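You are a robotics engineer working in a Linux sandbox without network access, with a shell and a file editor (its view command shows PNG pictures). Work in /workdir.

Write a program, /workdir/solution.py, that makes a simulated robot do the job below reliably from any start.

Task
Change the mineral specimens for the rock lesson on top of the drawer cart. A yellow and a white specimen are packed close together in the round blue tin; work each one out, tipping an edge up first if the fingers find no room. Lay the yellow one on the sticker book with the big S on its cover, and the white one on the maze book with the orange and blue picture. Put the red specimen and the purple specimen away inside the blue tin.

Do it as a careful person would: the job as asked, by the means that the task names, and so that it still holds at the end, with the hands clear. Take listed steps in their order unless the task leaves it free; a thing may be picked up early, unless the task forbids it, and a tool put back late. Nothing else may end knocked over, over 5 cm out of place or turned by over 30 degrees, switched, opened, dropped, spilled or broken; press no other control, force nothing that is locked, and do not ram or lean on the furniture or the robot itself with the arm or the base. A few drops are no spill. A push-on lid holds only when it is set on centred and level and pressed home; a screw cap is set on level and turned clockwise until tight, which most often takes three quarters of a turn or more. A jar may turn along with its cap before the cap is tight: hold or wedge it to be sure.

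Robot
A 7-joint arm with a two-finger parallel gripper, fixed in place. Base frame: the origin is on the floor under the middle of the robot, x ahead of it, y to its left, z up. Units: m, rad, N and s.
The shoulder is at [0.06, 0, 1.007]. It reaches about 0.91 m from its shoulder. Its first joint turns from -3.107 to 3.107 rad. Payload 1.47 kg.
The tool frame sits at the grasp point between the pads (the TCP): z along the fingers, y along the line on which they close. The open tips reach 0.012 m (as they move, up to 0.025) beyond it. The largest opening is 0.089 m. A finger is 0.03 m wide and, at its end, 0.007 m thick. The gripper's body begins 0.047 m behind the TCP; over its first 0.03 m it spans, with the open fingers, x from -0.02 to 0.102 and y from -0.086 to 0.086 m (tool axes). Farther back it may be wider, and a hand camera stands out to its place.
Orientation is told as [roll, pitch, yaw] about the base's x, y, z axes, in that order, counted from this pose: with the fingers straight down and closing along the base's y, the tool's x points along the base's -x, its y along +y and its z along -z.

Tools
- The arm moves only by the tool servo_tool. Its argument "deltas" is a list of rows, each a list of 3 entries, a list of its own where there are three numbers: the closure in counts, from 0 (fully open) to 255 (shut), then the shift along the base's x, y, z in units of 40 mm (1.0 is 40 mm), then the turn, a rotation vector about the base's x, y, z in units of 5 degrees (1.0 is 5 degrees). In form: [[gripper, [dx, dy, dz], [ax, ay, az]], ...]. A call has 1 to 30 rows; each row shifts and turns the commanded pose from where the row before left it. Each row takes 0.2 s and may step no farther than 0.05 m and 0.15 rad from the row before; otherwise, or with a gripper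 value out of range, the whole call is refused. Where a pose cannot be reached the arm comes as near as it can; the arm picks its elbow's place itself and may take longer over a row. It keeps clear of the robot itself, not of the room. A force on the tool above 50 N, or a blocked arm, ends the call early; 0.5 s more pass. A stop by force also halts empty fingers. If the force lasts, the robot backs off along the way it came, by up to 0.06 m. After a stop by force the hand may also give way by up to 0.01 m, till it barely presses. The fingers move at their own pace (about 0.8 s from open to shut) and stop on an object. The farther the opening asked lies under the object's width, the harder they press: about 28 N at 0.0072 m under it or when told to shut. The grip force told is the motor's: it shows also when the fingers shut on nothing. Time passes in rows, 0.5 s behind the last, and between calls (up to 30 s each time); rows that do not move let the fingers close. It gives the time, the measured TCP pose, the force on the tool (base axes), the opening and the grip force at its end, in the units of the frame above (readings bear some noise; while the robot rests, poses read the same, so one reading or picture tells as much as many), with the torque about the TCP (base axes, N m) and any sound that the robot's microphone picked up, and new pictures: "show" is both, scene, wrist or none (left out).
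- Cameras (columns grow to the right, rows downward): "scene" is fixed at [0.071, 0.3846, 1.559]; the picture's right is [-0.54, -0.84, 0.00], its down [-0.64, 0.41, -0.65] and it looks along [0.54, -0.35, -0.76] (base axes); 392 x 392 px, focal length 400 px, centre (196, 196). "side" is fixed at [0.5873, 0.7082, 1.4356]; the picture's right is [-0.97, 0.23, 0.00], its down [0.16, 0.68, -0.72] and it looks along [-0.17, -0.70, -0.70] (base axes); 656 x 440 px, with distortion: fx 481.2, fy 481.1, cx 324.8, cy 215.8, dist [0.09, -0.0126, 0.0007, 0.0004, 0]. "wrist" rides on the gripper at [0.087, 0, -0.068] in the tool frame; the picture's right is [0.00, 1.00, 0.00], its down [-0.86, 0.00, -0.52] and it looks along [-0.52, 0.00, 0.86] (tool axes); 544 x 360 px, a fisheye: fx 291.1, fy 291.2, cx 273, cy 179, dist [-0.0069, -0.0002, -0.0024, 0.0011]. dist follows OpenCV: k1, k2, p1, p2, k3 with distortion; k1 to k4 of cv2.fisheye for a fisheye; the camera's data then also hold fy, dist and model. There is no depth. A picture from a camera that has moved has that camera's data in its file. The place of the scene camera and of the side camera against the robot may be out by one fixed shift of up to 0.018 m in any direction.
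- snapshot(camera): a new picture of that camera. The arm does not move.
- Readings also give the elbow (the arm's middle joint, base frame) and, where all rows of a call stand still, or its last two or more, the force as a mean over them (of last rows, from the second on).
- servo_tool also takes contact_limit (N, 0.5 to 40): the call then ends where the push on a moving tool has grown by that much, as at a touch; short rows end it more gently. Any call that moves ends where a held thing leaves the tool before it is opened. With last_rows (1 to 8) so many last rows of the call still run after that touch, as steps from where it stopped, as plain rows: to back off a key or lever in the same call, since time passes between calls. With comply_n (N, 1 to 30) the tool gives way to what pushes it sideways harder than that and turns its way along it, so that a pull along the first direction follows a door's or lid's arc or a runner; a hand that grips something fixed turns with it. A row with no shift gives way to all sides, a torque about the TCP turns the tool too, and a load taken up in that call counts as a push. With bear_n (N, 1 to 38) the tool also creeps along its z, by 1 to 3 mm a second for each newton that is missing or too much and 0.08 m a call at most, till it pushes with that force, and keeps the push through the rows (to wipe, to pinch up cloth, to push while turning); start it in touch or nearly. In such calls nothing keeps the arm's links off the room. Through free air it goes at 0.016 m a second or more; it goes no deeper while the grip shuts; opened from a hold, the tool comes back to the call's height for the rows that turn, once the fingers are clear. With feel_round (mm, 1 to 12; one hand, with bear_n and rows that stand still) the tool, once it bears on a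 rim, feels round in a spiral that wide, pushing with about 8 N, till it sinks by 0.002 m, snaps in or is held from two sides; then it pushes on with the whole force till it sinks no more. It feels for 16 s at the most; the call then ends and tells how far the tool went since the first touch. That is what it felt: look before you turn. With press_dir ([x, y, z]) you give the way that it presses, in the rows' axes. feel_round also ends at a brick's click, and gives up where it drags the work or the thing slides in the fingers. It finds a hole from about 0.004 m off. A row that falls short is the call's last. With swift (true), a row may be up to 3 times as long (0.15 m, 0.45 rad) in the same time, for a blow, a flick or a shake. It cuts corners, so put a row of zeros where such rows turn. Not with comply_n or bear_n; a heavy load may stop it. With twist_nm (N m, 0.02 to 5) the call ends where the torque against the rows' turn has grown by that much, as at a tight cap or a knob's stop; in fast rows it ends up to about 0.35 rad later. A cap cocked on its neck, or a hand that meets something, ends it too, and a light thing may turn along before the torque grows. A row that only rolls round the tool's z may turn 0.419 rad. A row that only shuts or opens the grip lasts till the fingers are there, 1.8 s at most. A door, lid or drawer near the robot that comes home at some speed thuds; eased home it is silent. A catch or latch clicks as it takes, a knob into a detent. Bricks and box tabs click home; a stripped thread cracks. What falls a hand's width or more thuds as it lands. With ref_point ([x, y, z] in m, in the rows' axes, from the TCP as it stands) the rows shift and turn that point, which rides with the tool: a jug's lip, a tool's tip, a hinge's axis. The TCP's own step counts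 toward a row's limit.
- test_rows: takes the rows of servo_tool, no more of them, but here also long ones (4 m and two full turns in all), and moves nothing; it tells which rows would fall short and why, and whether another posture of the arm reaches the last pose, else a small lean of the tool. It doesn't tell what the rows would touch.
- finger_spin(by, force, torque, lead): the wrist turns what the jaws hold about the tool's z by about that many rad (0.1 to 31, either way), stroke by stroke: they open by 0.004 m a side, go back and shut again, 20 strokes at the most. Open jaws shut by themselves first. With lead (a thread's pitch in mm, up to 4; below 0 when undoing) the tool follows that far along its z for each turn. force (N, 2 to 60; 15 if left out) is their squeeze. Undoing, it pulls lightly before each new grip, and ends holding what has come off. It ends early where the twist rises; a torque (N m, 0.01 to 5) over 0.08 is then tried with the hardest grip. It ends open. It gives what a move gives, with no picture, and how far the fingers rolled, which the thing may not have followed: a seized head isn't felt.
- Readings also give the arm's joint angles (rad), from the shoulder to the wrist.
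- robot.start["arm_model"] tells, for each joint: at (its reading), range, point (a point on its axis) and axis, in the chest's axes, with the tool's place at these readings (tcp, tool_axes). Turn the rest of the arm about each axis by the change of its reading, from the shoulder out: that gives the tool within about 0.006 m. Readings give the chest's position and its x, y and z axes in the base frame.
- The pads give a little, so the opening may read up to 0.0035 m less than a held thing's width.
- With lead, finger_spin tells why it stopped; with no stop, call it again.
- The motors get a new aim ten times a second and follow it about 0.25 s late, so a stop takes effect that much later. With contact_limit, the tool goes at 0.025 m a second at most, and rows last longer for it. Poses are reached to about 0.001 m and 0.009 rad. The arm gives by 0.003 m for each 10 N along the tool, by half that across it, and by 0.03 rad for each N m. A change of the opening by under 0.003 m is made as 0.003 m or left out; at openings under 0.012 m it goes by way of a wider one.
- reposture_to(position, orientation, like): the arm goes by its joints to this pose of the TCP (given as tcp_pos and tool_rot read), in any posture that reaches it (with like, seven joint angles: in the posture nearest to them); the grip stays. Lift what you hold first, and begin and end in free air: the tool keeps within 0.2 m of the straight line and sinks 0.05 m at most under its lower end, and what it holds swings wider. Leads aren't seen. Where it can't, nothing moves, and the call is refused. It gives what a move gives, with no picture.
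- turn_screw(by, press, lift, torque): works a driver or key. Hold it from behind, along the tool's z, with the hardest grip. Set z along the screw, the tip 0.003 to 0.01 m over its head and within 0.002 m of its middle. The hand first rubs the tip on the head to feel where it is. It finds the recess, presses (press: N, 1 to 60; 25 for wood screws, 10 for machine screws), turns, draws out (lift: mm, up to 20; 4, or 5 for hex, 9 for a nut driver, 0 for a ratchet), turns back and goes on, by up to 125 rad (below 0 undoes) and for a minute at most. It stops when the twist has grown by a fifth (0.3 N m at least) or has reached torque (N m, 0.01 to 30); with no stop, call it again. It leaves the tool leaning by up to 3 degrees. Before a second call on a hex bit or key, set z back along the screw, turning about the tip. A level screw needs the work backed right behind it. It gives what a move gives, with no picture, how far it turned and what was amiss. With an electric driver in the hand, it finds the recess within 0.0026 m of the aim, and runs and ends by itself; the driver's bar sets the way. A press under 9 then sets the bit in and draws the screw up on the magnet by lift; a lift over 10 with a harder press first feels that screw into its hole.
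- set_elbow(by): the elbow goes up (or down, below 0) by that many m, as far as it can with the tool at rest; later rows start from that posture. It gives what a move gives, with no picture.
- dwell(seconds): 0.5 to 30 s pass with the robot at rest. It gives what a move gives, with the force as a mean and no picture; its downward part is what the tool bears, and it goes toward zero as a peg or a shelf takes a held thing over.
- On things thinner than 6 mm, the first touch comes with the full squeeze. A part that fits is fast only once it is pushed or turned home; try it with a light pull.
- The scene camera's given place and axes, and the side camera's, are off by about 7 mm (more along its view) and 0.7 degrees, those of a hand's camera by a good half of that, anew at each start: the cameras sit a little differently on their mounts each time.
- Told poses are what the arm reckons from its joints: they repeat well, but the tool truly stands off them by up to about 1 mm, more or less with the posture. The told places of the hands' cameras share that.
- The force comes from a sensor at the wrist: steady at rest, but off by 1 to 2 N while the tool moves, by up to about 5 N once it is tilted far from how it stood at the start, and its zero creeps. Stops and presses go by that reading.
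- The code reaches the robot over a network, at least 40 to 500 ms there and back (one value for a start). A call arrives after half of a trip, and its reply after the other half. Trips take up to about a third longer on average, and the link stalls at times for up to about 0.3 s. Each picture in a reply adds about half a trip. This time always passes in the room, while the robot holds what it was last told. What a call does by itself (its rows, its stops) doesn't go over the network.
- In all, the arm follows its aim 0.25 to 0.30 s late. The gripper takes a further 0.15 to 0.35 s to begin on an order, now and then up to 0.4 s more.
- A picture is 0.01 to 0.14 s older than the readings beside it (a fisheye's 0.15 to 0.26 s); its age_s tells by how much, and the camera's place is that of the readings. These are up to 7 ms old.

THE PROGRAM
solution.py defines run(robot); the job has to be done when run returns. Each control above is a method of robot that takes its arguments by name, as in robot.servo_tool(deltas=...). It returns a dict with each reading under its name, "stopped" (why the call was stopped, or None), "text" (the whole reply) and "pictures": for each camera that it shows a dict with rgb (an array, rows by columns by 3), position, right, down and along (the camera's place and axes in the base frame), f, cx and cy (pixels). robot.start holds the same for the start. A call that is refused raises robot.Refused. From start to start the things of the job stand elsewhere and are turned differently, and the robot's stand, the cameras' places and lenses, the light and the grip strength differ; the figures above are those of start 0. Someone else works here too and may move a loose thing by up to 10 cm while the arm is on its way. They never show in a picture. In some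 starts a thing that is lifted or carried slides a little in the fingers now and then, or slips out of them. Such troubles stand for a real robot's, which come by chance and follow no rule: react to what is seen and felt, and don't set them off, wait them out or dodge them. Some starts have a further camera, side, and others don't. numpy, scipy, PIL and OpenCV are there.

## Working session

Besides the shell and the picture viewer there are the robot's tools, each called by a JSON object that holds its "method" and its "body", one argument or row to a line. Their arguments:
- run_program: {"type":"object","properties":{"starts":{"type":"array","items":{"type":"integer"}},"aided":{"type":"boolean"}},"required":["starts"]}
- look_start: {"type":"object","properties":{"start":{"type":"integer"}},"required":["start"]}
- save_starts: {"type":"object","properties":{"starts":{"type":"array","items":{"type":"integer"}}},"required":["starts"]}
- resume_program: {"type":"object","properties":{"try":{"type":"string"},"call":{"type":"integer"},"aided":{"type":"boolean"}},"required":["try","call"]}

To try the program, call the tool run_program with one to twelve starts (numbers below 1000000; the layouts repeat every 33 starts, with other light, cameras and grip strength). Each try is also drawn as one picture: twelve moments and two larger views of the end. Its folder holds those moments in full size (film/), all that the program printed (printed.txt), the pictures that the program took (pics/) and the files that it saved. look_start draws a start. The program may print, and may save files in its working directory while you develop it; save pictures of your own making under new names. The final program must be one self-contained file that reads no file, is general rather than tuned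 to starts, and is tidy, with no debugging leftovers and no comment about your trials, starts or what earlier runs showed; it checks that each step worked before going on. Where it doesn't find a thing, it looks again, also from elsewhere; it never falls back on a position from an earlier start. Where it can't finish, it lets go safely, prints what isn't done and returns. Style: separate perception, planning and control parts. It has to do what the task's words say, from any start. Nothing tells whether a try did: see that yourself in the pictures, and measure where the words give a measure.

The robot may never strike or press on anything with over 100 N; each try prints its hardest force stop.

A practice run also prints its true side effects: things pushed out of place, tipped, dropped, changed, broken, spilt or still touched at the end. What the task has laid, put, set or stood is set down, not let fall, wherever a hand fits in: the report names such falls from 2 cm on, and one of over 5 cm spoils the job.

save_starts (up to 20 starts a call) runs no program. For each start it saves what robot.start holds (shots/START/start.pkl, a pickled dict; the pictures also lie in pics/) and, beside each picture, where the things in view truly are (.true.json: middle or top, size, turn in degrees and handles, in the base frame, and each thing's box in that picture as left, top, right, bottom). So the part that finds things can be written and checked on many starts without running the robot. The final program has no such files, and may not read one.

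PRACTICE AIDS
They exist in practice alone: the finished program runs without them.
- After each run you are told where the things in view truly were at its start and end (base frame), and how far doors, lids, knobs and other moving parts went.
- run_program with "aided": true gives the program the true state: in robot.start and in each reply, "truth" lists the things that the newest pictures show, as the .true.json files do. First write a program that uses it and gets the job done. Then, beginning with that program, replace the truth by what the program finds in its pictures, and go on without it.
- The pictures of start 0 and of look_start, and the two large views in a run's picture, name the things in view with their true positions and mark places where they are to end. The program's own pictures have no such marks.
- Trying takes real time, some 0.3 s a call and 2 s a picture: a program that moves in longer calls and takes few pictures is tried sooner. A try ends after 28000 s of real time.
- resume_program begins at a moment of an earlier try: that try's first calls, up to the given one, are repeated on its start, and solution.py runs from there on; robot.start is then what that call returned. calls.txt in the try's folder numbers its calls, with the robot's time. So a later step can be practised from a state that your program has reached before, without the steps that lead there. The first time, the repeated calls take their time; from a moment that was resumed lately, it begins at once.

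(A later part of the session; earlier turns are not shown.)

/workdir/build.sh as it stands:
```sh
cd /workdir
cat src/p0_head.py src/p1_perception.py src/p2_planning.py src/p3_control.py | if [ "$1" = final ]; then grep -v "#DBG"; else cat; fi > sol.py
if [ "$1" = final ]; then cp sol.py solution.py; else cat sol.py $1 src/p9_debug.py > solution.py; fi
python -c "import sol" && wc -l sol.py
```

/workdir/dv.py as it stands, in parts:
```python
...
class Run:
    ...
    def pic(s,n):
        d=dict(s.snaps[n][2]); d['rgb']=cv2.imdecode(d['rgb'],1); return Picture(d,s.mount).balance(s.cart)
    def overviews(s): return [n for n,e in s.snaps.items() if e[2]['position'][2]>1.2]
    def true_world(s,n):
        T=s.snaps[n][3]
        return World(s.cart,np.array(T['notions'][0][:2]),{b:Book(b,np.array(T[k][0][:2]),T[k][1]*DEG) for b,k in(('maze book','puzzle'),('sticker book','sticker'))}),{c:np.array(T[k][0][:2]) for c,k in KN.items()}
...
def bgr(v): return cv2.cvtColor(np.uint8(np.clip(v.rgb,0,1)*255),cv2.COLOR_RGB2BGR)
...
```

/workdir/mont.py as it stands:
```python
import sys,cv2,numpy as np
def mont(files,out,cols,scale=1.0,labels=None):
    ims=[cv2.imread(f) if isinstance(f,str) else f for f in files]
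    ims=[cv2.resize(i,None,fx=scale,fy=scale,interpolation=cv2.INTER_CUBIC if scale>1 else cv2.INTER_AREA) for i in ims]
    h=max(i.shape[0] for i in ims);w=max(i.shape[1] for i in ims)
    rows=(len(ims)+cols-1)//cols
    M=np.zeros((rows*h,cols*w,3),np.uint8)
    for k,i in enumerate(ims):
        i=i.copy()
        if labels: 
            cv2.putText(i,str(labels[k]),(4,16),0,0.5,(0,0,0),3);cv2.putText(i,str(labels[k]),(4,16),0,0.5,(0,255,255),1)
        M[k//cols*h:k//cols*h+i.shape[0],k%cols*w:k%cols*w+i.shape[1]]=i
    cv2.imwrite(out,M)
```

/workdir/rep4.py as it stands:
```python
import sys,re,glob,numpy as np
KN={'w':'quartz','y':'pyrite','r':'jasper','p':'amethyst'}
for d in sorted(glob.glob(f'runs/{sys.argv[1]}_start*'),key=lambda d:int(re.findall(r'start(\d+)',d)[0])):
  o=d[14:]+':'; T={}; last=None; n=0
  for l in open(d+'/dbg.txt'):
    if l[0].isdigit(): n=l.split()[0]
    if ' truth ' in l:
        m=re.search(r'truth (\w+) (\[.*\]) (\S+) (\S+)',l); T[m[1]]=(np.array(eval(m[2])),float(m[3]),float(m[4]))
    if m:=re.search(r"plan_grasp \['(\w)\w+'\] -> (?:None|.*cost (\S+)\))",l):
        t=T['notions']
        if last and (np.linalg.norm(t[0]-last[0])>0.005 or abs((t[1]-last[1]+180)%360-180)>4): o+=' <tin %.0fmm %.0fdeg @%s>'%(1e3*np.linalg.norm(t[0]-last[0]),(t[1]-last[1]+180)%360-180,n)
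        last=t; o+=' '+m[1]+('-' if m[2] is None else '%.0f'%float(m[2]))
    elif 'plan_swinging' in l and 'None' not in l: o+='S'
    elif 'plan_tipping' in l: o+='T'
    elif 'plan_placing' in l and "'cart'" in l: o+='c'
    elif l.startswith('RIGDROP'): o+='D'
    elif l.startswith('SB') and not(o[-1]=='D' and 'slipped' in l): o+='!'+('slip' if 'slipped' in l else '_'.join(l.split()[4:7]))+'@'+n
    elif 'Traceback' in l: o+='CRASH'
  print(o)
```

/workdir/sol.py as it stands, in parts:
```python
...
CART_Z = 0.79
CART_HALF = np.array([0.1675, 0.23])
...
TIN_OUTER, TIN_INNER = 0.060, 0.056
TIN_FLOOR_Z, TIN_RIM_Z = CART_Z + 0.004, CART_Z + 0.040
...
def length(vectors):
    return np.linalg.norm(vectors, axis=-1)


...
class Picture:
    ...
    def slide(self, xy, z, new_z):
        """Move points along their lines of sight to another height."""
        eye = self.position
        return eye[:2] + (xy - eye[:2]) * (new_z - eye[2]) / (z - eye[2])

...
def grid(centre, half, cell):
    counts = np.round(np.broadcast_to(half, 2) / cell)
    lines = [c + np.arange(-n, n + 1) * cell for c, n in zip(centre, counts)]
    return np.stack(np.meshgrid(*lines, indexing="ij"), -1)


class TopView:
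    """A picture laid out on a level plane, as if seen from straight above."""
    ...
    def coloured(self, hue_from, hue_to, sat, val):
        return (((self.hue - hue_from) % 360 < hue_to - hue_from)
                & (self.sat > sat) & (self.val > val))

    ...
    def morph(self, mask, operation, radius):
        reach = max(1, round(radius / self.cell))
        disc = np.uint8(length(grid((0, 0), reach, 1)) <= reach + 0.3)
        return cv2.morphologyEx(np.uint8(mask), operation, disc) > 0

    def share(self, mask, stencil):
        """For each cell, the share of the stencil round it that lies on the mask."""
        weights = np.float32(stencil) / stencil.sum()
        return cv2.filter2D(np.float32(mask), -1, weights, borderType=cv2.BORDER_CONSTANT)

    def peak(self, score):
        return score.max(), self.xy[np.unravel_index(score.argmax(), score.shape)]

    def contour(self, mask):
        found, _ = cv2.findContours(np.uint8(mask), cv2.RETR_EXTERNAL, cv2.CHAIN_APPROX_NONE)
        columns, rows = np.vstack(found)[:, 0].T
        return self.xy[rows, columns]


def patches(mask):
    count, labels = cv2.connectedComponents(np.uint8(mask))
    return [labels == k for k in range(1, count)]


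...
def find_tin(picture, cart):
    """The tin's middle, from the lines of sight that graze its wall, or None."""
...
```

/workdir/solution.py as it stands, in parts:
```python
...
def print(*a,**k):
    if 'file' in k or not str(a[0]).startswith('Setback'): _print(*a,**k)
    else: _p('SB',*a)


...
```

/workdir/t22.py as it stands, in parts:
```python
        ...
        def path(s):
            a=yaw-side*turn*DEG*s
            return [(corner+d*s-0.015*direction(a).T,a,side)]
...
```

{"method": "run_program", "body": {
  "starts": [117,143,132,133,134,135,136,137,138,144],
  "aided": true
}}

```text
start 117: the program ran to its end; ended at 343 s after 217 calls; force stops 0; side effects: none; picture: runs/041_start117/film.png
truly, at the start (base frame, m): pyrite specimen middle [0.573, 0.174, 0.805], turned 180.0 degrees; sticker book middle [0.424, 0.244, 0.793], turned 57.0 degrees; quartz specimen middle [0.624, 0.175, 0.808], turned 180.0 degrees; puzzle book middle [0.593, -0.021, 0.792], turned -56.0 degrees; jasper specimen middle [0.601, 0.289, 0.801], turned 98.0 degrees; notions tin middle [0.6, 0.174, 0.81], turned 180.0 degrees; amethyst specimen middle [0.458, 0.006, 0.803], turned 166.0 degrees; crayon middle [0.448, 0.258, 0.695], turned -4.0 degrees; crayon middle [0.447, 0.227, 0.695], turned 1.0 degrees; crayon middle [0.449, 0.134, 0.695], turned -6.0 degrees
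truly, at the end (base frame, m): pyrite specimen middle [0.422, 0.244, 0.807], turned 180.0 degrees; sticker book middle [0.424, 0.244, 0.793], turned 57.0 degrees; quartz specimen middle [0.595, -0.02, 0.809], turned 169.0 degrees; puzzle book middle [0.593, -0.021, 0.792], turned -56.0 degrees; jasper specimen middle [0.628, 0.17, 0.805], turned 175.0 degrees; notions tin middle [0.6, 0.174, 0.81], turned 180.0 degrees; amethyst specimen middle [0.577, 0.182, 0.807], turned 170.0 degrees
truly, parts that move: cart crayon drawer slides from 0 (shut) to 230 (open) mm: 0 at the start, 0 to 0 on the way, 0 at the end; cart pencil drawer slides from 0 (shut) to 230 (open) mm: 0 at the start, 0 to 0 on the way, 0 at the end
All four specimens are in their places.

start 143: the program ran to its end; ended at 309 s after 206 calls; force stops 0; side effects: none; picture: runs/041_start143/film.png
truly, at the start (base frame, m): pyrite specimen middle [0.668, 0.12, 0.805], turned 180.0 degrees; sticker book middle [0.536, 0.153, 0.793], turned -78.0 degrees; quartz specimen middle [0.72, 0.121, 0.808], turned 180.0 degrees; puzzle book middle [0.523, -0.006, 0.792], turned -176.0 degrees; jasper specimen middle [0.673, 0.265, 0.801], turned -82.0 degrees; notions tin middle [0.696, 0.12, 0.81], turned 180.0 degrees; amethyst specimen middle [0.635, -0.058, 0.803], turned -167.0 degrees; cart crayon drawer middle [0.558, 0.115, 0.704], slid to 0.0 (shut 0.0, open 0.23)
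truly, at the end (base frame, m): pyrite specimen middle [0.533, 0.154, 0.807], turned 179.0 degrees; sticker book middle [0.536, 0.153, 0.793], turned -78.0 degrees; quartz specimen middle [0.527, -0.006, 0.809], turned 166.0 degrees; puzzle book middle [0.523, -0.006, 0.792], turned -176.0 degrees; jasper specimen middle [0.715, 0.151, 0.805], turned -12.0 degrees; notions tin middle [0.7, 0.124, 0.81], turned 178.0 degrees; amethyst specimen middle [0.678, 0.118, 0.807], turned -53.0 degrees
truly, parts that move: cart crayon drawer slides from 0 (shut) to 230 (open) mm: 0 at the start, 0 to 0 on the way, 0 at the end; cart pencil drawer slides from 0 (shut) to 230 (open) mm: 0 at the start, 0 to 0 on the way, 0 at the end; cart marker drawer slides from 0 (shut) to 230 (open) mm: 0 at the start, 0 to 0 on the way, 0 at the end; copier copy key slides from 0 (shut) to 3 (open) mm: -0 at the start, -0 to -0 on the way, -0 at the end; cart letter drawer slides from 0 (shut) to 230 (open) mm: 0 at the start, 0 to 0 on the way, 0 at the end
All four specimens are in their places.

start 132: the program ran to its end; ended at 284 s after 183 calls; force stops 0; side effects: none; picture: runs/041_start132/film.png
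truly, at the start (base frame, m): pyrite specimen middle [0.622, 0.11, 0.805], turned 180.0 degrees; sticker book middle [0.473, 0.234, 0.793], turned -100.0 degrees; quartz specimen middle [0.674, 0.111, 0.808], turned 180.0 degrees; puzzle book middle [0.482, 0.028, 0.792], turned -80.0 degrees; jasper specimen middle [0.57, 0.367, 0.801], turned 32.0 degrees; notions tin middle [0.65, 0.11, 0.81], turned 180.0 degrees; amethyst specimen middle [0.586, -0.036, 0.803], turned -177.0 degrees
truly, at the end (base frame, m): pyrite specimen middle [0.471, 0.235, 0.807], turned 180.0 degrees; sticker book middle [0.473, 0.234, 0.793], turned -100.0 degrees; quartz specimen middle [0.483, 0.029, 0.809], turned 171.0 degrees; puzzle book middle [0.482, 0.028, 0.792], turned -80.0 degrees; jasper specimen middle [0.676, 0.122, 0.805], turned 33.0 degrees; notions tin middle [0.65, 0.11, 0.81], turned 180.0 degrees; amethyst specimen middle [0.625, 0.115, 0.807], turned -177.0 degrees
truly, parts that move: cart crayon drawer slides from 0 (shut) to 230 (open) mm: 0 at the start, 0 to 0 on the way, 0 at the end; cart pencil drawer slides from 0 (shut) to 230 (open) mm: 0 at the start, 0 to 0 on the way, 0 at the end; cart marker drawer slides from 0 (shut) to 230 (open) mm: 0 at the start, 0 to 0 on the way, 0 at the end; copier copy key slides from 0 (shut) to 3 (open) mm: -0 at the start, -0 to -0 on the way, -0 at the end; cart letter drawer slides from 0 (shut) to 230 (open) mm: 0 at the start, 0 to 0 on the way, 0 at the end; copier power key slides from 0 (shut) to 3 (open) mm: -0 at the start, -0 to -0 on the way, -0 at the end
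All four specimens are in their places.

start 133: the program ran to its end; ended at 307 s after 214 calls; force stops 0; side effects: none; picture: runs/041_start133/film.png
truly, at the start (base frame, m): pyrite specimen middle [0.522, 0.134, 0.805], turned 180.0 degrees; sticker book middle [0.392, 0.275, 0.793], turned -175.0 degrees; quartz specimen middle [0.574, 0.135, 0.808], turned 180.0 degrees; puzzle book middle [0.377, -0.004, 0.792], turned -168.0 degrees; jasper specimen middle [0.599, 0.237, 0.801], turned -109.0 degrees; notions tin middle [0.55, 0.134, 0.81], turned 180.0 degrees; amethyst specimen middle [0.581, -0.039, 0.803], turned 18.0 degrees; cart crayon drawer middle [0.458, 0.165, 0.704], slid to 0.0 (shut 0.0, open 0.23)
truly, at the end (base frame, m): pyrite specimen middle [0.391, 0.277, 0.807], turned -177.0 degrees; sticker book middle [0.392, 0.275, 0.793], turned -175.0 degrees; quartz specimen middle [0.378, -0.004, 0.809], turned 166.0 degrees; puzzle book middle [0.377, -0.004, 0.792], turned -168.0 degrees; jasper specimen middle [0.574, 0.144, 0.805], turned 37.0 degrees; notions tin middle [0.55, 0.134, 0.81], turned 180.0 degrees; amethyst specimen middle [0.529, 0.136, 0.807], turned 15.0 degrees
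truly, parts that move: cart crayon drawer slides from 0 (shut) to 230 (open) mm: 0 at the start, 0 to 0 on the way, 0 at the end; cart pencil drawer slides from 0 (shut) to 230 (open) mm: 0 at the start, 0 to 0 on the way, 0 at the end; copier copy key slides from 0 (shut) to 3 (open) mm: -0 at the start, -0 to -0 on the way, -0 at the end; copier power key slides from 0 (shut) to 3 (open) mm: -0 at the start, -0 to -0 on the way, -0 at the end; cart marker drawer slides from 0 (shut) to 230 (open) mm: 0 at the start, 0 to 0 on the way, 0 at the end; cart letter drawer slides from 0 (shut) to 230 (open) mm: 0 at the start, 0 to 0 on the way, 0 at the end
All four specimens are in their places.

start 134: the program ran to its end; ended at 350 s after 210 calls; force stops 0; side effects: none; picture: runs/041_start134/film.png
truly, at the start (base frame, m): pyrite specimen middle [0.602, 0.17, 0.805], turned 180.0 degrees; sticker book middle [0.465, 0.331, 0.793], turned -172.0 degrees; quartz specimen middle [0.653, 0.171, 0.808], turned 180.0 degrees; puzzle book middle [0.484, 0.105, 0.792], turned -96.0 degrees; jasper specimen middle [0.675, 0.33, 0.801], turned -105.0 degrees; notions tin middle [0.629, 0.17, 0.81], turned 180.0 degrees; amethyst specimen middle [0.486, -0.007, 0.803], turned -9.0 degrees
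truly, at the end (base frame, m): pyrite specimen middle [0.463, 0.332, 0.807], turned 180.0 degrees; sticker book middle [0.465, 0.331, 0.793], turned -172.0 degrees; quartz specimen middle [0.489, 0.102, 0.81], turned 139.0 degrees; puzzle book middle [0.484, 0.105, 0.792], turned -96.0 degrees; jasper specimen middle [0.661, 0.17, 0.805], turned -112.0 degrees; notions tin middle [0.635, 0.167, 0.81], turned -179.0 degrees; amethyst specimen middle [0.614, 0.174, 0.807], turned -10.0 degrees
truly, parts that move: cart crayon drawer slides from 0 (shut) to 230 (open) mm: 0 at the start, 0 to 0 on the way, 0 at the end; cart pencil drawer slides from 0 (shut) to 230 (open) mm: 0 at the start, 0 to 0 on the way, 0 at the end; cart marker drawer slides from 0 (shut) to 230 (open) mm: 0 at the start, 0 to 0 on the way, 0 at the end; cart letter drawer slides from 0 (shut) to 230 (open) mm: 0 at the start, 0 to 0 on the way, 0 at the end; copier copy key slides from 0 (shut) to 3 (open) mm: -0 at the start, -0 to -0 on the way, -0 at the end
All four specimens are in their places.

start 135: the program ran to its end; ended at 313 s after 217 calls; force stops 0; side effects: none; picture: runs/041_start135/film.png
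truly, at the start (base frame, m): pyrite specimen middle [0.573, 0.215, 0.805], turned 180.0 degrees; sticker book middle [0.399, 0.318, 0.793], turned -1.0 degrees; quartz specimen middle [0.624, 0.216, 0.808], turned 180.0 degrees; puzzle book middle [0.452, 0.081, 0.792], turned 14.0 degrees; jasper specimen middle [0.663, 0.319, 0.801], turned 96.0 degrees; notions tin middle [0.6, 0.215, 0.81], turned 180.0 degrees; amethyst specimen middle [0.53, -0.037, 0.803], turned -138.0 degrees; cart crayon drawer middle [0.508, 0.165, 0.704], slid to 0.0 (shut 0.0, open 0.23)
truly, at the end (base frame, m): pyrite specimen middle [0.397, 0.321, 0.807], turned 180.0 degrees; sticker book middle [0.399, 0.318, 0.793], turned -1.0 degrees; quartz specimen middle [0.453, 0.083, 0.809], turned 176.0 degrees; puzzle book middle [0.452, 0.081, 0.792], turned 14.0 degrees; jasper specimen middle [0.628, 0.211, 0.805], turned -180.0 degrees; notions tin middle [0.6, 0.215, 0.81], turned 180.0 degrees; amethyst specimen middle [0.578, 0.199, 0.807], turned -141.0 degrees
truly, parts that move: cart crayon drawer slides from 0 (shut) to 230 (open) mm: 0 at the start, 0 to 0 on the way, 0 at the end; cart pencil drawer slides from 0 (shut) to 230 (open) mm: 0 at the start, 0 to 0 on the way, 0 at the end; cart marker drawer slides from 0 (shut) to 230 (open) mm: 0 at the start, 0 to 0 on the way, 0 at the end; cart letter drawer slides from 0 (shut) to 230 (open) mm: 0 at the start, 0 to 0 on the way, 0 at the end; copier copy key slides from 0 (shut) to 3 (open) mm: -0 at the start, -0 to -0 on the way, -0 at the end; copier power key slides from 0 (shut) to 3 (open) mm: -0 at the start, -0 to -0 on the way, -0 at the end
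All four specimens are in their places.

start 136: the program ran to its end; ended at 394 s after 212 calls; force stops 0; side effects: none; picture: runs/041_start136/film.png
truly, at the start (base frame, m): pyrite specimen middle [0.573, 0.223, 0.805], turned 180.0 degrees; sticker book middle [0.425, 0.337, 0.793], turned -112.0 degrees; quartz specimen middle [0.624, 0.224, 0.808], turned 180.0 degrees; puzzle book middle [0.428, 0.09, 0.792], turned -54.0 degrees; jasper specimen middle [0.56, 0.357, 0.801], turned 140.0 degrees; notions tin middle [0.6, 0.223, 0.81], turned 180.0 degrees; amethyst specimen middle [0.606, 0.04, 0.803], turned -175.0 degrees
truly, at the end (base frame, m): pyrite specimen middle [0.424, 0.338, 0.807], turned 180.0 degrees; sticker book middle [0.425, 0.337, 0.793], turned -112.0 degrees; quartz specimen middle [0.429, 0.092, 0.809], turned 180.0 degrees; puzzle book middle [0.428, 0.09, 0.792], turned -54.0 degrees; jasper specimen middle [0.627, 0.219, 0.805], turned 178.0 degrees; notions tin middle [0.6, 0.223, 0.81], turned 180.0 degrees; amethyst specimen middle [0.574, 0.226, 0.807], turned -175.0 degrees
truly, parts that move: cart crayon drawer slides from 0 (shut) to 230 (open) mm: 0 at the start, 0 to 0 on the way, 0 at the end; cart pencil drawer slides from 0 (shut) to 230 (open) mm: 0 at the start, 0 to 0 on the way, 0 at the end; cart marker drawer slides from 0 (shut) to 230 (open) mm: 0 at the start, 0 to 0 on the way, 0 at the end; cart letter drawer slides from 0 (shut) to 230 (open) mm: 0 at the start, 0 to 0 on the way, 0 at the end
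All four specimens are in their places.

start 137: the program ran to its end; ended at 445 s after 309 calls; force stops 0; side effects: none; picture: runs/041_start137/film.png
truly, at the start (base frame, m): pyrite specimen middle [0.572, 0.117, 0.805], turned 180.0 degrees; sticker book middle [0.422, 0.243, 0.793], turned 88.0 degrees; quartz specimen middle [0.624, 0.118, 0.808], turned 180.0 degrees; puzzle book middle [0.421, 0.077, 0.792], turned 90.0 degrees; jasper specimen middle [0.454, 0.347, 0.801], turned -133.0 degrees; notions tin middle [0.6, 0.117, 0.81], turned 180.0 degrees; amethyst specimen middle [0.635, 0.007, 0.803], turned 29.0 degrees; pocket paint case middle [0.453, -0.275, 0.814], turned -90.0 degrees; pencil box middle [0.598, -0.29, 0.829], turned -90.0 degrees; copier copy key middle [0.443, -0.468, 0.901], slid to -0.0 (shut 0.0, open 0.003); copier power key middle [0.538, -0.468, 0.901], slid to -0.0 (shut 0.0, open 0.003)
truly, at the end (base frame, m): pyrite specimen middle [0.421, 0.244, 0.807], turned -175.0 degrees; sticker book middle [0.422, 0.243, 0.793], turned 88.0 degrees; quartz specimen middle [0.422, 0.077, 0.809], turned 177.0 degrees; puzzle book middle [0.421, 0.077, 0.792], turned 90.0 degrees; jasper specimen middle [0.627, 0.114, 0.805], turned 178.0 degrees; notions tin middle [0.6, 0.117, 0.81], turned 180.0 degrees; amethyst specimen middle [0.581, 0.112, 0.807], turned 25.0 degrees
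truly, parts that move: copier copy key slides from 0 (shut) to 3 (open) mm: -0 at the start, -0 to -0 on the way, -0 at the end; copier power key slides from 0 (shut) to 3 (open) mm: -0 at the start, -0 to -0 on the way, -0 at the end; cart crayon drawer slides from 0 (shut) to 230 (open) mm: 0 at the start, 0 to 0 on the way, 0 at the end; cart pencil drawer slides from 0 (shut) to 230 (open) mm: 0 at the start, 0 to 0 on the way, 0 at the end; cart marker drawer slides from 0 (shut) to 230 (open) mm: 0 at the start, 0 to 0 on the way, 0 at the end; cart letter drawer slides from 0 (shut) to 230 (open) mm: 0 at the start, 0 to 0 on the way, 0 at the end; cart counter drawer slides from 0 (shut) to 230 (open) mm: 0 at the start, 0 to 0 on the way, 0 at the end
All four specimens are in their places.

start 138: the program ran to its end; ended at 429 s after 310 calls; force stops 0; side effects: none; picture: runs/041_start138/film.png
truly, at the start (base frame, m): pyrite specimen middle [0.573, 0.271, 0.805], turned 180.0 degrees; sticker book middle [0.412, 0.365, 0.793], turned 12.0 degrees; quartz specimen middle [0.624, 0.272, 0.808], turned 180.0 degrees; puzzle book middle [0.454, 0.108, 0.792], turned -169.0 degrees; jasper specimen middle [0.65, 0.412, 0.801], turned -6.0 degrees; notions tin middle [0.6, 0.271, 0.81], turned 180.0 degrees; amethyst specimen middle [0.616, 0.074, 0.803], turned 53.0 degrees
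truly, at the end (base frame, m): pyrite specimen middle [0.409, 0.366, 0.807], turned 180.0 degrees; sticker book middle [0.412, 0.365, 0.793], turned 12.0 degrees; quartz specimen middle [0.454, 0.109, 0.809], turned 180.0 degrees; puzzle book middle [0.454, 0.108, 0.792], turned -169.0 degrees; jasper specimen middle [0.626, 0.282, 0.805], turned 27.0 degrees; notions tin middle [0.6, 0.271, 0.81], turned 180.0 degrees; amethyst specimen middle [0.585, 0.26, 0.807], turned 59.0 degrees
truly, parts that move: cart crayon drawer slides from 0 (shut) to 230 (open) mm: 0 at the start, 0 to 0 on the way, 0 at the end; cart pencil drawer slides from 0 (shut) to 230 (open) mm: 0 at the start, 0 to 0 on the way, 0 at the end; cart marker drawer slides from 0 (shut) to 230 (open) mm: 0 at the start, 0 to 0 on the way, 0 at the end; cart letter drawer slides from 0 (shut) to 230 (open) mm: 0 at the start, 0 to 0 on the way, 0 at the end; copier copy key slides from 0 (shut) to 3 (open) mm: -0 at the start, -0 to -0 on the way, -0 at the end; copier power key slides from 0 (shut) to 3 (open) mm: -0 at the start, -0 to -0 on the way, -0 at the end
All four specimens are in their places.

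start 144: the program ran to its end; ended at 428 s after 248 calls; force stops 0; side effects: none; picture: runs/041_start144/film.png
truly, at the start (base frame, m): pyrite specimen middle [0.544, 0.17, 0.805], turned 180.0 degrees; sticker book middle [0.414, 0.321, 0.793], turned 163.0 degrees; quartz specimen middle [0.595, 0.171, 0.808], turned 180.0 degrees; puzzle book middle [0.426, 0.105, 0.792], turned -96.0 degrees; jasper specimen middle [0.665, 0.331, 0.801], turned 76.0 degrees; notions tin middle [0.571, 0.17, 0.81], turned 180.0 degrees; amethyst specimen middle [0.646, -0.029, 0.803], turned 136.0 degrees; pocket paint case middle [0.453, -0.275, 0.814], turned -90.0 degrees; pencil box middle [0.598, -0.29, 0.829], turned -90.0 degrees; copier copy key middle [0.443, -0.468, 0.901], slid to -0.0 (shut 0.0, open 0.003); copier power key middle [0.538, -0.468, 0.901], slid to -0.0 (shut 0.0, open 0.003)
truly, at the end (base frame, m): pyrite specimen middle [0.411, 0.322, 0.807], turned 180.0 degrees; sticker book middle [0.414, 0.321, 0.793], turned 163.0 degrees; quartz specimen middle [0.427, 0.106, 0.809], turned 179.0 degrees; puzzle book middle [0.426, 0.105, 0.792], turned -96.0 degrees; jasper specimen middle [0.6, 0.169, 0.805], turned -170.0 degrees; notions tin middle [0.571, 0.17, 0.81], turned -180.0 degrees; amethyst specimen middle [0.549, 0.186, 0.807], turned 147.0 degrees
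truly, parts that move: copier copy key slides from 0 (shut) to 3 (open) mm: -0 at the start, -0 to -0 on the way, -0 at the end; copier power key slides from 0 (shut) to 3 (open) mm: -0 at the start, -0 to -0 on the way, -0 at the end; cart crayon drawer slides from 0 (shut) to 230 (open) mm: 0 at the start, 0 to 0 on the way, 0 at the end; cart pencil drawer slides from 0 (shut) to 230 (open) mm: 0 at the start, 0 to 0 on the way, 0 at the end; cart marker drawer slides from 0 (shut) to 230 (open) mm: 0 at the start, 0 to 0 on the way, 0 at the end; cart letter drawer slides from 0 (shut) to 230 (open) mm: 0 at the start, 0 to 0 on the way, 0 at the end
All four specimens are in their places.
```

```bash
cd /workdir && python rep4.py 041; cp -r src src_041; sh build.sh final; awk 'length>110' solution.py; python -m pyflakes solution.py 2>&1 | head; grep -n -i -E "start [0-9]|trial|DBG|debug|open\(|pickle|earlier|run [0-9]" solution.py; python - <<'E'
import ast,re
s=open('solution.py').read()
t=ast.parse(s)
names=set()
for n in ast.walk(t):
    if isinstance(n,(ast.FunctionDef,ast.ClassDef)): names.add(n.name)
for n in t.body:
    if isinstance(n,ast.Assign):
        for x in ast.walk(n.targets[0]):
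            if isinstance(x,ast.Name): names.add(x.id)
    if isinstance(n,(ast.Import,ast.ImportFrom)):
        for a in n.names: names.add(a.asname or a.name)
for n in sorted(names):
    if len(re.findall(r'\b'+n+r'\b',s))<2: print('unused',n)
# unused locals/args
for f in ast.walk(t):
    if isinstance(f,ast.FunctionDef):
        st={x.id for x in ast.walk(f) if isinstance(x,ast.Name) and isinstance(x.ctx,ast.Store)}|{a.arg for a in f.args.args}
        ld={x.id for x in ast.walk(f) if isinstance(x,ast.Name) and isinstance(x.ctx,ast.Load)}
        for u in st-ld-{'_','self'}: print('unused local',f.name,u)
E
```

```text
117: y0 w0 r0!slip@120 r0 p0
132: y0 w1 r0 p0
133: y0 w0 r3!did_not_come@116 r0 p1
134: y0 w0!slip@76 <tin 5mm 0deg @89> w3 r2 p0
135: y0 w0 r3c r0 p1
136: y0 w0 r0!did_not_come@114 r0 p0
137: y0 w0 r1!rode_up_a@118 r1!did_not_come@146 r1!slip@179 r0!slip@211 r0 p2
138: y0 w0 r1!slip@122 r0!did_not_come@149 r0 p1!slip@224 p0!slip@257 p1
143: y1 w1 r2!did_not_come@113 r1!slip@145 <tin 6mm -2deg @177> p0
144: y0 w0 r3!slip@119 r1 p1!slip@197 p1
1350 sol.py
python3.13: No module named pyflakes
464:        def scatter(trial):
465:            eye = told_eye + trial[:3] @ told_axes
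466:            sight = np.einsum("ni,nij->nj", ray @ Rotation.from_rotvec(trial[3:]).as_matrix(), told_axes)
```

View /workdir/runs/041_start143/film.png

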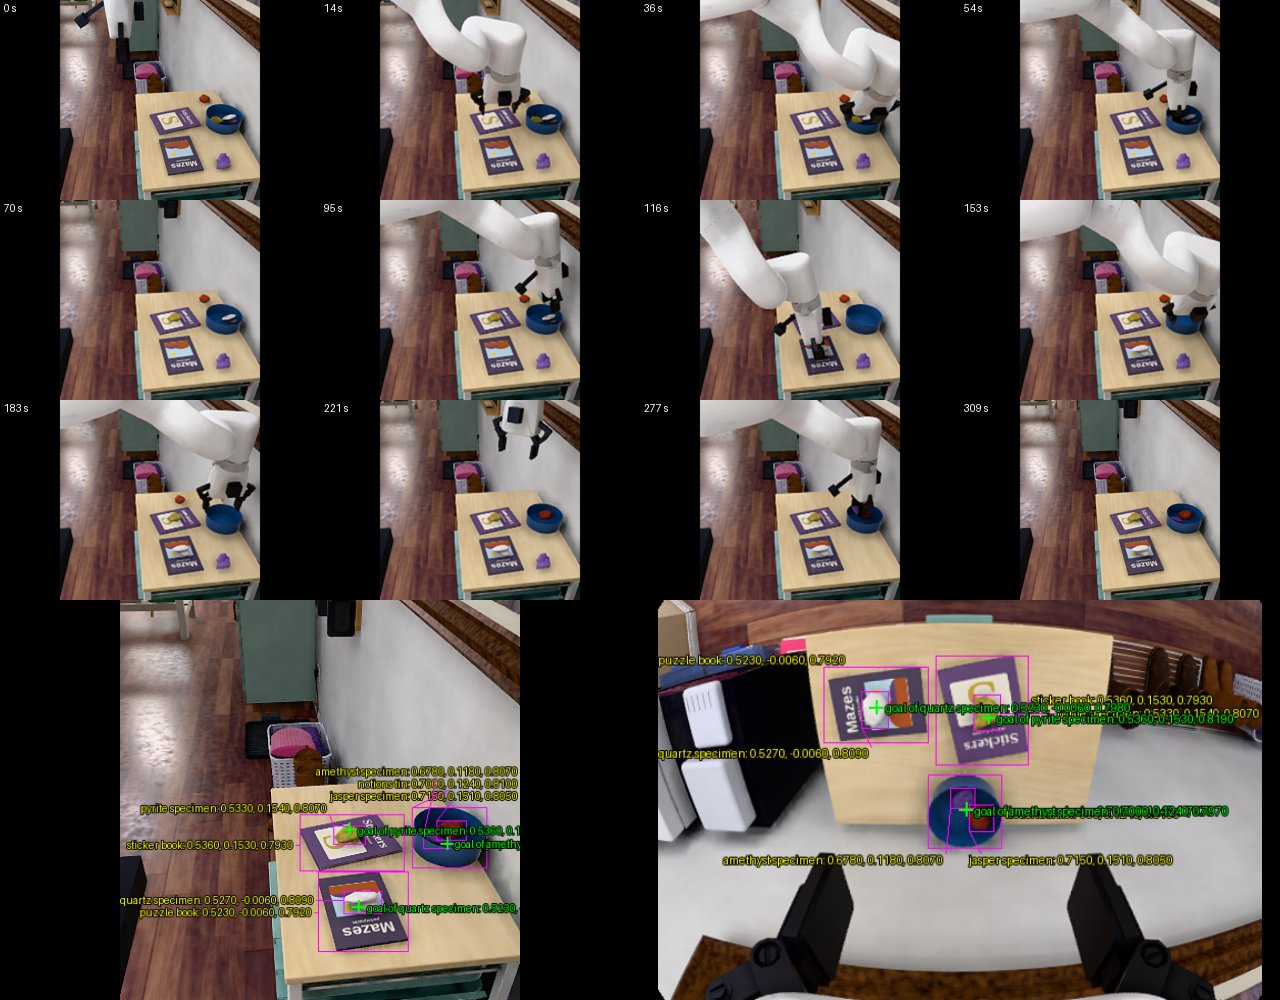

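```bash
cd /workdir && cat t43.py; cat t40.py; ls -d runs/*/log.pkl | wc -l
```

```text
from dv import *
import os,sys
from multiprocessing import Pool
def one(d):
    r=Run(d[5:]); o=[]
    ov=r.overviews()
    for n in (ov[1],ov[2],ov[-1]):
      w,T=r.true_world(n); dd=dict(r.snaps[n][2]); raw=cv2.imdecode(dd['rgb'],1); dd['rgb']=raw
      v=TopView(Picture(dd,r.mount),r.cart,CART_HALF,CART_Z,0.004); b=np.median(v.rgb[...,2][v.coloured(24,65,0.03,0.3)])
      for tb in (0.3,0.85,0.92):
        dd['rgb']=np.uint8(np.clip(raw*(tb/b),0,255)); p=Picture(dd,r.mount).balance(r.cart); e=''
        c=find_cart(p,w.cart,CART_HALF+0.08,0.002); e+='' if c is not None and length(c-w.cart)<0.006 else 'C-' if c is None else 'C%.0f'%(1e3*length(c-w.cart))
        t=find_tin(p,w.cart); e+='' if t is not None and length(t-w.tin)<0.006 else 'T'
        for bn in BOOK_Z:
            k=find_book(p,bn,w.cart); e+='' if k and length(k.centre-w.books[bn].centre)<0.008 else bn[0].upper()+('!' if k else '-')
        for c in GOALS:
            s=find_stone(p,c,w,w.cart,CART_HALF+0.03,0.0015); e+='' if s and length(s.centre-T[c])<0.02 else c[0]+('!' if s else '-')
        if e: o.append('%d@%.2f:%s'%(n,tb,e))
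    return '%s b%.2f'%(d[14:],b),o
if __name__=='__main__':
    D=[d for d in sorted(glob.glob('runs/03[38]_*')+glob.glob('runs/04*')) if os.path.exists(d+'/log.pkl')]
    with Pool(2) as p: R=p.map(one,D)
    [print(r[0],*r[1]) for r in R]
from dv import *
import os,sys
from multiprocessing import Pool
def one(d):
    r=Run(d[5:]); o=[]; k=0
    for n in r.overviews()[1:14]:
        w,T=r.true_world(n); p=r.pic(n)
        for c in GOALS:
            s=find_stone(p,c,w,w.cart,CART_HALF+0.03,0.0015); k+=1
            if s is None or length(s.centre-T[c])>0.012: o.append('%s@%d:%s'%(c[0],n,s and int(1e3*length(s.centre-T[c]))))
    return d[5:],k,o
if __name__=='__main__':
    D=[d for d in sorted(glob.glob('runs/03[3-9]_*')+glob.glob('runs/04*')) if os.path.exists(d+'/log.pkl')]
    with Pool(2) as p: R=p.map(one,D)
    print(sum(r[1] for r in R)); [print(r[0],*r[2][:8]) for r in R if r[2]]
143
```

```bash
cd /workdir && cat dv.py && cat > t44.py <<'E'
from dv import *
import os,sys
from multiprocessing import Pool
def one(d):
    r=Run(d[5:]); o=[]
    for n in r.overviews()[1:8]:
        w,T=r.true_world(n); p=r.pic(n)
        t=find_tin(p,w.cart)
        o.append(None if t is None else (t-w.tin)*1e3)
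    return d[5:],o
if __name__=='__main__':
    D=[d for d in sorted(glob.glob('runs/038_*')+glob.glob('runs/04*')) if os.path.exists(d+'/log.pkl')]
    with Pool(2) as p: R=p.map(one,D)
    for n,o in R: print(n,*['-' if e is None else '(%.0f,%.0f)'%tuple(e) for e in o])
E
timeout 500 python t44.py
```

```text
from sol import *
import pickle,glob,re,time
from mont import mont
KN={'yellow':'pyrite','white':'quartz','red':'jasper','purple':'amethyst'}
class Run:
    def __init__(s,d):
        s.d=d; L=pickle.load(open(f'runs/{d}/log.pkl','rb')); s.L=L
        s.mount=[e[1] for e in L if e[0]=='fit_mount'][-1]
        s.snaps={e[1]:e for e in L if e[0]=='snap' and e[2].get('model')=='fisheye'}
        s.plans=[e for e in L if e[0].startswith('plan_')]
        s.cart=s.plans[0][1]['cart']
    def pic(s,n):
        d=dict(s.snaps[n][2]); d['rgb']=cv2.imdecode(d['rgb'],1); return Picture(d,s.mount).balance(s.cart)
    def overviews(s): return [n for n,e in s.snaps.items() if e[2]['position'][2]>1.2]
    def true_world(s,n):
        T=s.snaps[n][3]
        return World(s.cart,np.array(T['notions'][0][:2]),{b:Book(b,np.array(T[k][0][:2]),T[k][1]*DEG) for b,k in(('maze book','puzzle'),('sticker book','sticker'))}),{c:np.array(T[k][0][:2]) for c,k in KN.items()}
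    def world(s,i):
        w=s.plans[i][1]; return World(w['cart'],w['tin'],{n:Book(n,*b) for n,b in w['books'].items()},{n:Stone(*v) for n,v in w['stones'].items()})
def bgr(v): return cv2.cvtColor(np.uint8(np.clip(v.rgb,0,1)*255),cv2.COLOR_RGB2BGR)
def fmt(v):
    if isinstance(v,Pose): return 'Pose(%s yaw %.0f lean %.0f)'%(np.round(v.tip,4),v.yaw/DEG,v.lean/DEG)
    if isinstance(v,Grasp): return 'Grasp(%s open %.4f w %.4f cost %.2f)'%(fmt(v.pose),v.opening,v.width,v.cost)
038_start100 (-2,1) (-2,1) (-2,1) (-2,1) (-2,1) (-1,-1) (-2,1)
038_start101 (-3,1) (-3,2) (-3,2) (15,1) (-3,1) (-3,2)
038_start102 (-4,-1) (-4,-1) (-2,-2) (-3,-2) (-3,-2) (-3,-3) (-3,-3)
038_start103 (-4,1) (17,5) (17,5) (17,5) (18,5) (18,5)
038_start104 (-1,1) (15,-3) (-2,2) (-2,2) (17,-4) (16,-3)
038_start105 (-2,-3) (-1,-3) (-1,-3) (-2,-3) (-2,-3) (-1,-3)
038_start79 (-3,3) (-2,3) (-2,3) (-2,3) (-2,3) (-1,4) (-3,-0)
038_start82 (-4,3) (-2,-2) (-4,3) (-4,2) (-2,-2) (-3,4) (-5,2)
038_start83 (-2,-1) (14,-0) (14,0) (13,-0) (13,0) (14,0) (14,-0)
038_start84 (-1,-2) (-2,-2) (-2,0) (-1,-3) (-2,-2) (-3,-1)
038_start85 (-1,-0) (-1,-0) (-1,-1) (-0,-1) (-0,-1) (-1,-1) (-1,-1)
038_start99 (-2,3) (-1,3) (-0,3) (-1,3) (-2,-2) (-1,3) (-1,3)
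040_start111 (-5,1) (13,0) (13,1) (13,1) (14,0) (13,1)
040_start112 (-3,2) (-3,1) (-2,2) (-3,1) (-3,1) (-3,2) (-3,2)
040_start115 (-3,-1) (-4,1) (-2,-1) (-2,3) (-3,2) (15,-1)
040_start116 (-4,-0) (13,1) (13,1) (14,1) (14,1) (14,1)
040_start117 (18,4) (17,4) (17,4) (17,4) (-3,-0) (16,4) (17,4)
040_start118 (-4,2) (-4,2) (-3,2) (-4,2) (-4,2) (-4,2)
040_start139 (-2,1) (-1,2) (-1,1) (-1,2) (-2,1) (-1,2) (-2,2)
040_start140 (-3,-3) (-3,-3) (-3,-3) (-3,-4) (-2,-3) (-2,-4)
040_start141 (-1,-3) (-1,-3) (-1,-3) (-1,-3) (-2,-3) (-1,-3)
040_start142 (-3,-2) (-3,-1) (-1,-3) (-2,-3) (-2,-3) (-1,-3) (-1,-3)
040_start143 (-2,-1) (-2,-0) (-2,-0) (-3,-1) (-3,-0) (-3,-0) (-3,-0)
040_start146 (-3,-0) (-3,-2) (-2,-1) (-2,-0) (15,-0) (-3,-1)
041_start117 (-3,1) (18,4) (-1,-1) (-3,-0) (17,4) (17,4) (-2,-1)
041_start132 (16,-4) (-3,1) (-3,2) (-2,3) (-2,3) (-3,3)
041_start133 (-2,1) (-2,1) (-1,1) (-1,1) (-0,2) (-2,1) (-1,1)
041_start134 (-3,-1) (-3,-1) (-3,0) (-3,-1) (-3,-1) (-3,-1) (-3,1)
041_start135 (-2,-2) (-3,-2) (-2,-2) (-3,-2) (-3,-2) (-2,-2) (-2,-2)
041_start136 (-2,-2) (-2,-2) (-2,-2) (-2,-2) (-2,-2) (-2,-2) (-2,-3)
041_start137 (-1,2) (-1,1) (-0,2) (-0,2) (0,1) (0,2) (-0,2)
041_start138 (-3,-0) (-3,-1) (-2,-1) (16,3) (-2,-2) (17,3) (-2,-2)
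041_start143 (-3,-1) (-2,-1) (-2,-1) (-2,-1) (-3,-1) (-3,-1) (-3,-1)
041_start144 (-2,-1) (-2,-1) (15,-0) (-2,-1) (14,-0) (15,1) (15,-0)
```

```bash
cd /workdir && cat > t45.py <<'E'
from dv import *
ims=[]
for d,i in (('038_start103',2),('040_start111',2),('041_start134',2)):
    r=Run(d); n=r.overviews()[i]; w,T=r.true_world(n); p=r.pic(n)
    v=TopView(p,w.tin,0.11,TIN_RIM_Z,0.0007); m=v.morph(v.coloured(195,232,0.42,0.08),cv2.MORPH_OPEN,0.001)
    a=bgr(v); b=a.copy(); b[m]=(255,255,0)
    t=find_tin(p,w.cart)
    for c,col in ((w.tin,(0,255,0)),(t,(0,0,255))):
        q=(c-v.xy[0,0])/v.cell; cv2.circle(b,(int(q[1]),int(q[0])),int(TIN_OUTER/v.cell),col,1)
    ims.append(np.vstack([a,b]))
cv2.imwrite('m.png',np.hstack(ims))
E
python t45.py
```

```text
(no output)
```

View /workdir/m.png

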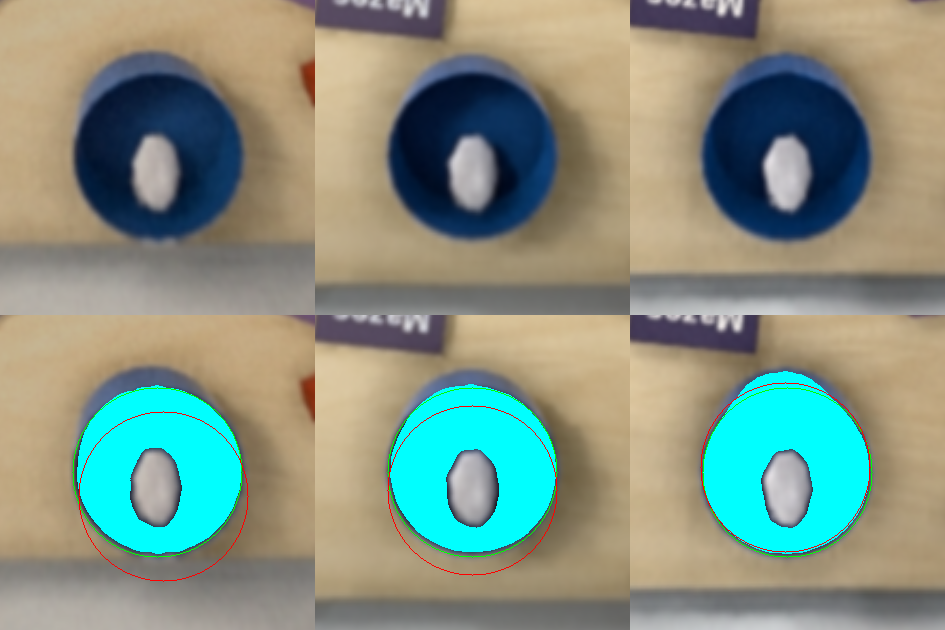

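```bash
cd /workdir && cat > t46.py <<'E'
from dv import *
import os,sys
from multiprocessing import Pool
def find_tin2(picture, cart):
    def blue(view):
        return view.morph(view.coloured(195, 232, 0.42, 0.08), cv2.MORPH_OPEN, 0.001)
    wide = TopView(picture, cart, CART_HALF + 0.02, TIN_RIM_Z, 0.003)
    disc = length(grid((0, 0), TIN_OUTER, wide.cell)) < TIN_OUTER
    filled, centre = wide.peak(wide.share(blue(wide), disc))
    if filled < 0.25:
        return None
    view = TopView(picture, centre, 0.11, TIN_RIM_Z, 0.0007)
    top = view.contour(max(patches(blue(view)), key=np.sum))
    run = picture.slide(top, TIN_RIM_Z, CART_Z) - top
    def miss(middle):
        along = np.clip(((middle - top) * run).sum(1) / (length(run) ** 2 + 1e-12), 0, 1)
        rim, wall = (length(points - middle) - TIN_OUTER for points in (top, top + run * along[:, None]))
        return np.where(abs(rim) < abs(wall), rim, wall)
    centre = max(grid(centre, 0.03, 0.003).reshape(-1, 2), key=lambda c: (abs(miss(c)) < 0.003).sum())
    centre = least_squares(miss, centre, loss="cauchy", f_scale=0.001, x_scale=0.001).x
    grazing = (abs(miss(centre)) < 0.0025).sum() * view.cell
    return centre if grazing > 2 * TIN_OUTER else None
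def one(d):
    r=Run(d[5:]); o=[]; c=[]
    def err(n):
        w,T=r.true_world(n); p=r.pic(n)
        return [np.full(2,np.nan) if t is None else (t-w.tin)*1e3 for t in (find_tin(p,w.cart),find_tin2(p,w.cart))]
    for n in r.overviews()[1:6]: o.append(err(n))
    ns=sorted(r.snaps); i=0
    while i<len(ns)-2 and len(c)<4:
        tri=ns[i:i+3]; w,T=r.true_world(tri[0])
        P=np.array([r.snaps[n][2]['position'] for n in tri])
        if tri[0]>20 and tri[2]-tri[0]==6 and (abs(P[:,2]-0.98)<0.01).all() and length(P[1:,:2].mean(0)-w.tin)<0.04:
            c.append(np.mean([err(n) for n in tri],0)); i+=3
        else: i+=1
    return o,c
if __name__=='__main__':
    D=[d for d in sorted(glob.glob('runs/038_*')+glob.glob('runs/04*')) if os.path.exists(d+'/log.pkl')]
    with Pool(2) as p: R=p.map(one,D)
    for k,nm in enumerate(('overview','close')):
        E=np.array([e for r in R for e in r[k]]); L=length(E)
        print(nm,len(E),'none',np.isnan(L).sum(0),'mean',np.nanmean(E,0).round(2).tolist(),'p50/90/max',np.nanpercentile(L,[50,90,100],axis=0).T.round(1).tolist())
E
timeout 560 python t46.py
```

```text
overview 170 none [0 0] mean [[0.82, 0.1], [-1.81, -0.01]] p50/90/max [[3.3, 14.2, 18.5], [2.9, 3.9, 5.2]]
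close 136 none [36 20] mean [[0.41, -0.04], [0.34, 0.22]] p50/90/max [[1.0, 2.1, 3.5], [0.9, 1.7, 4.4]]
```

```bash
cd /workdir && cat > t47.py <<'E'
from t46 import *
for d in ['runs/041_start132','runs/041_start133','runs/041_start134','runs/041_start143','runs/038_start103']:
    r=Run(d[5:])
    ns=sorted(r.snaps); i=0
    while i<len(ns)-2:
        tri=ns[i:i+3]; w,T=r.true_world(tri[0])
        P=np.array([r.snaps[n][2]['position'] for n in tri])
        if tri[0]>20 and tri[2]-tri[0]==6 and (abs(P[:,2]-0.98)<0.01).all() and length(P[1:,:2].mean(0)-w.tin)<0.04:
            print(d[5:],tri,[[None if t is None else ((t-w.tin)*1e3).round(1).tolist() for t in (find_tin(r.pic(n),w.cart),find_tin2(r.pic(n),w.cart))] for n in tri]); i+=3
        else: i+=1
E
python t47.py
```

```text
041_start132 [22, 25, 28] [[[-0.9, 0.1], [-0.9, 0.1]], [[-0.4, 1.2], [-0.4, 1.2]], [[0.5, 0.8], [0.5, 0.8]]]
041_start132 [55, 58, 61] [[[4.3, 4.0], [4.4, 3.9]], [[-0.5, -0.5], [-0.5, -0.5]], [[0.2, 1.4], [0.2, 1.4]]]
041_start132 [100, 103, 106] [[None, None], [[-0.1, 1.5], [-0.1, 1.5]], [[-0.1, -0.5], [-0.1, -0.5]]]
041_start132 [129, 132, 135] [[[-0.2, -0.5], [-0.2, -0.5]], [[0.2, 1.3], [0.2, 1.3]], [[-0.3, -0.4], [-0.3, -0.4]]]
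041_start132 [144, 147, 150] [[None, None], [[0.4, 1.1], [0.4, 1.1]], [[-0.3, 1.5], [-0.3, 1.5]]]
041_start132 [174, 177, 180] [[[-0.2, -0.5], [-0.2, -0.5]], [[0.4, 1.3], [0.4, 1.3]], [[-0.3, -0.5], [-0.3, -0.5]]]
041_start133 [22, 25, 28] [[[0.4, 0.1], [0.4, 0.1]], [[0.6, 0.5], [0.6, 0.5]], [[0.6, -1.2], [0.6, -1.2]]]
041_start133 [57, 60, 63] [[[-0.6, -1.2], [-0.6, -0.7]], [[-0.2, 0.3], [-0.2, 0.3]], [[0.7, 0.4], [0.7, 0.4]]]
041_start133 [102, 105, 108] [[[-0.0, 1.0], [-0.0, -0.3]], [[0.5, 0.2], [0.5, 0.2]], [[0.6, 0.2], [0.6, 0.2]]]
041_start133 [129, 132, 135] [[None, [1.3, -0.4]], [[0.4, 0.2], [0.4, 0.2]], [[0.5, 0.5], [0.5, 0.5]]]
041_start133 [160, 163, 166] [[[-0.2, 0.2], [-0.2, 0.2]], [[0.8, 0.5], [0.8, 0.5]], [[0.5, -1.3], [0.5, -1.3]]]
041_start133 [175, 178, 181] [[None, None], [[0.2, 0.3], [0.2, 0.3]], [[0.7, 0.4], [0.7, 0.4]]]
041_start133 [205, 208, 211] [[[0.6, -1.2], [0.6, -1.2]], [[1.1, -1.1], [1.1, -1.1]], [[0.5, -1.3], [0.5, -1.3]]]
041_start134 [24, 27, 30] [[[-0.6, -1.3], [-0.6, -1.3]], [[-0.5, -0.6], [-0.5, -0.6]], [[-0.1, -1.6], [-0.1, -1.6]]]
041_start134 [57, 60, 63] [[[0.2, -3.9], [0.2, -4.0]], [[-0.9, -0.8], [-0.9, -0.8]], [[-0.6, -0.6], [-0.6, -0.6]]]
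041_start134 [83, 86, 89] [[[0.3, 0.3], [0.3, 0.3]], [[-0.0, 0.8], [-0.0, 0.8]], [[0.3, 0.6], [0.3, 0.6]]]
041_start134 [128, 131, 134] [[None, [-1.7, 1.3]], [[-0.7, -1.0], [-0.7, -1.0]], [[0.0, -0.8], [0.0, -0.8]]]
041_start134 [157, 160, 163] [[[-0.7, -0.8], [-0.7, -0.8]], [[0.1, -1.0], [0.1, -1.0]], [[-0.1, -1.3], [-0.1, -1.3]]]
041_start134 [172, 175, 178] [[None, None], [[-0.5, -1.2], [-0.5, -1.2]], [[-0.1, -1.3], [-0.1, -1.3]]]
041_start134 [201, 204, 207] [[[-0.5, -0.9], [-0.5, -0.9]], [[-0.0, -1.0], [-0.0, -1.0]], [[-0.6, -1.1], [-0.6, -1.1]]]
041_start143 [22, 25, 28] [[[-0.7, -1.0], [0.5, 0.7]], [[0.5, 0.4], [0.5, 0.4]], [[0.2, 0.4], [0.2, 0.4]]]
041_start143 [58, 61, 64] [[[-0.8, -1.0], [0.1, 0.6]], [[0.3, 0.9], [0.3, 0.9]], [[0.6, 0.5], [0.6, 0.5]]]
041_start143 [102, 105, 108] [[[-1.0, -1.0], [-0.1, 0.5]], [[0.3, 0.5], [0.3, 0.5]], [[0.3, 0.6], [0.3, 0.6]]]
041_start143 [129, 132, 135] [[[-0.8, -0.9], [0.0, 0.3]], [[0.3, 0.5], [0.3, 0.5]], [[0.4, 0.3], [0.4, 0.3]]]
041_start143 [153, 156, 159] [[[-1.5, -1.0], [-0.4, 0.4]], [[-0.2, -0.7], [-0.2, -0.7]], [[-0.1, 0.2], [-0.1, 0.2]]]
041_start143 [171, 174, 177] [[[-1.6, -0.9], [-0.5, 0.7]], [[-0.1, 0.5], [-0.1, 0.5]], [[0.0, 0.2], [0.0, 0.2]]]
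041_start143 [197, 200, 203] [[[-1.6, -0.7], [-0.5, 0.7]], [[-0.2, 0.7], [-0.2, 0.7]], [[-0.2, -0.0], [-0.2, -0.0]]]
038_start103 [22, 25, 28] [[[0.2, -0.4], [0.2, -0.4]], [[0.5, -0.2], [0.5, -0.2]], [[1.2, 1.2], [1.2, 1.2]]]
038_start103 [55, 58, 61] [[None, [-0.8, 2.7]], [[0.5, -0.4], [0.5, -0.4]], [[0.7, -0.7], [0.7, -0.7]]]
038_start103 [100, 103, 106] [[None, [1.4, 1.2]], [[0.8, -0.5], [0.8, -0.5]], [[1.1, -0.3], [1.1, -0.3]]]
038_start103 [129, 132, 135] [[[0.3, -0.4], [0.3, -0.4]], [[1.0, -0.6], [1.0, -0.6]], [[1.3, -0.3], [1.3, -0.3]]]
038_start103 [144, 147, 150] [[None, None], [[0.7, -0.6], [0.7, -0.6]], [[1.3, -0.2], [1.3, -0.2]]]
038_start103 [175, 178, 181] [[[0.8, -0.5], [0.8, -0.5]], [[2.1, 1.3], [2.1, 1.3]], [[1.8, 1.1], [1.8, 1.1]]]
```

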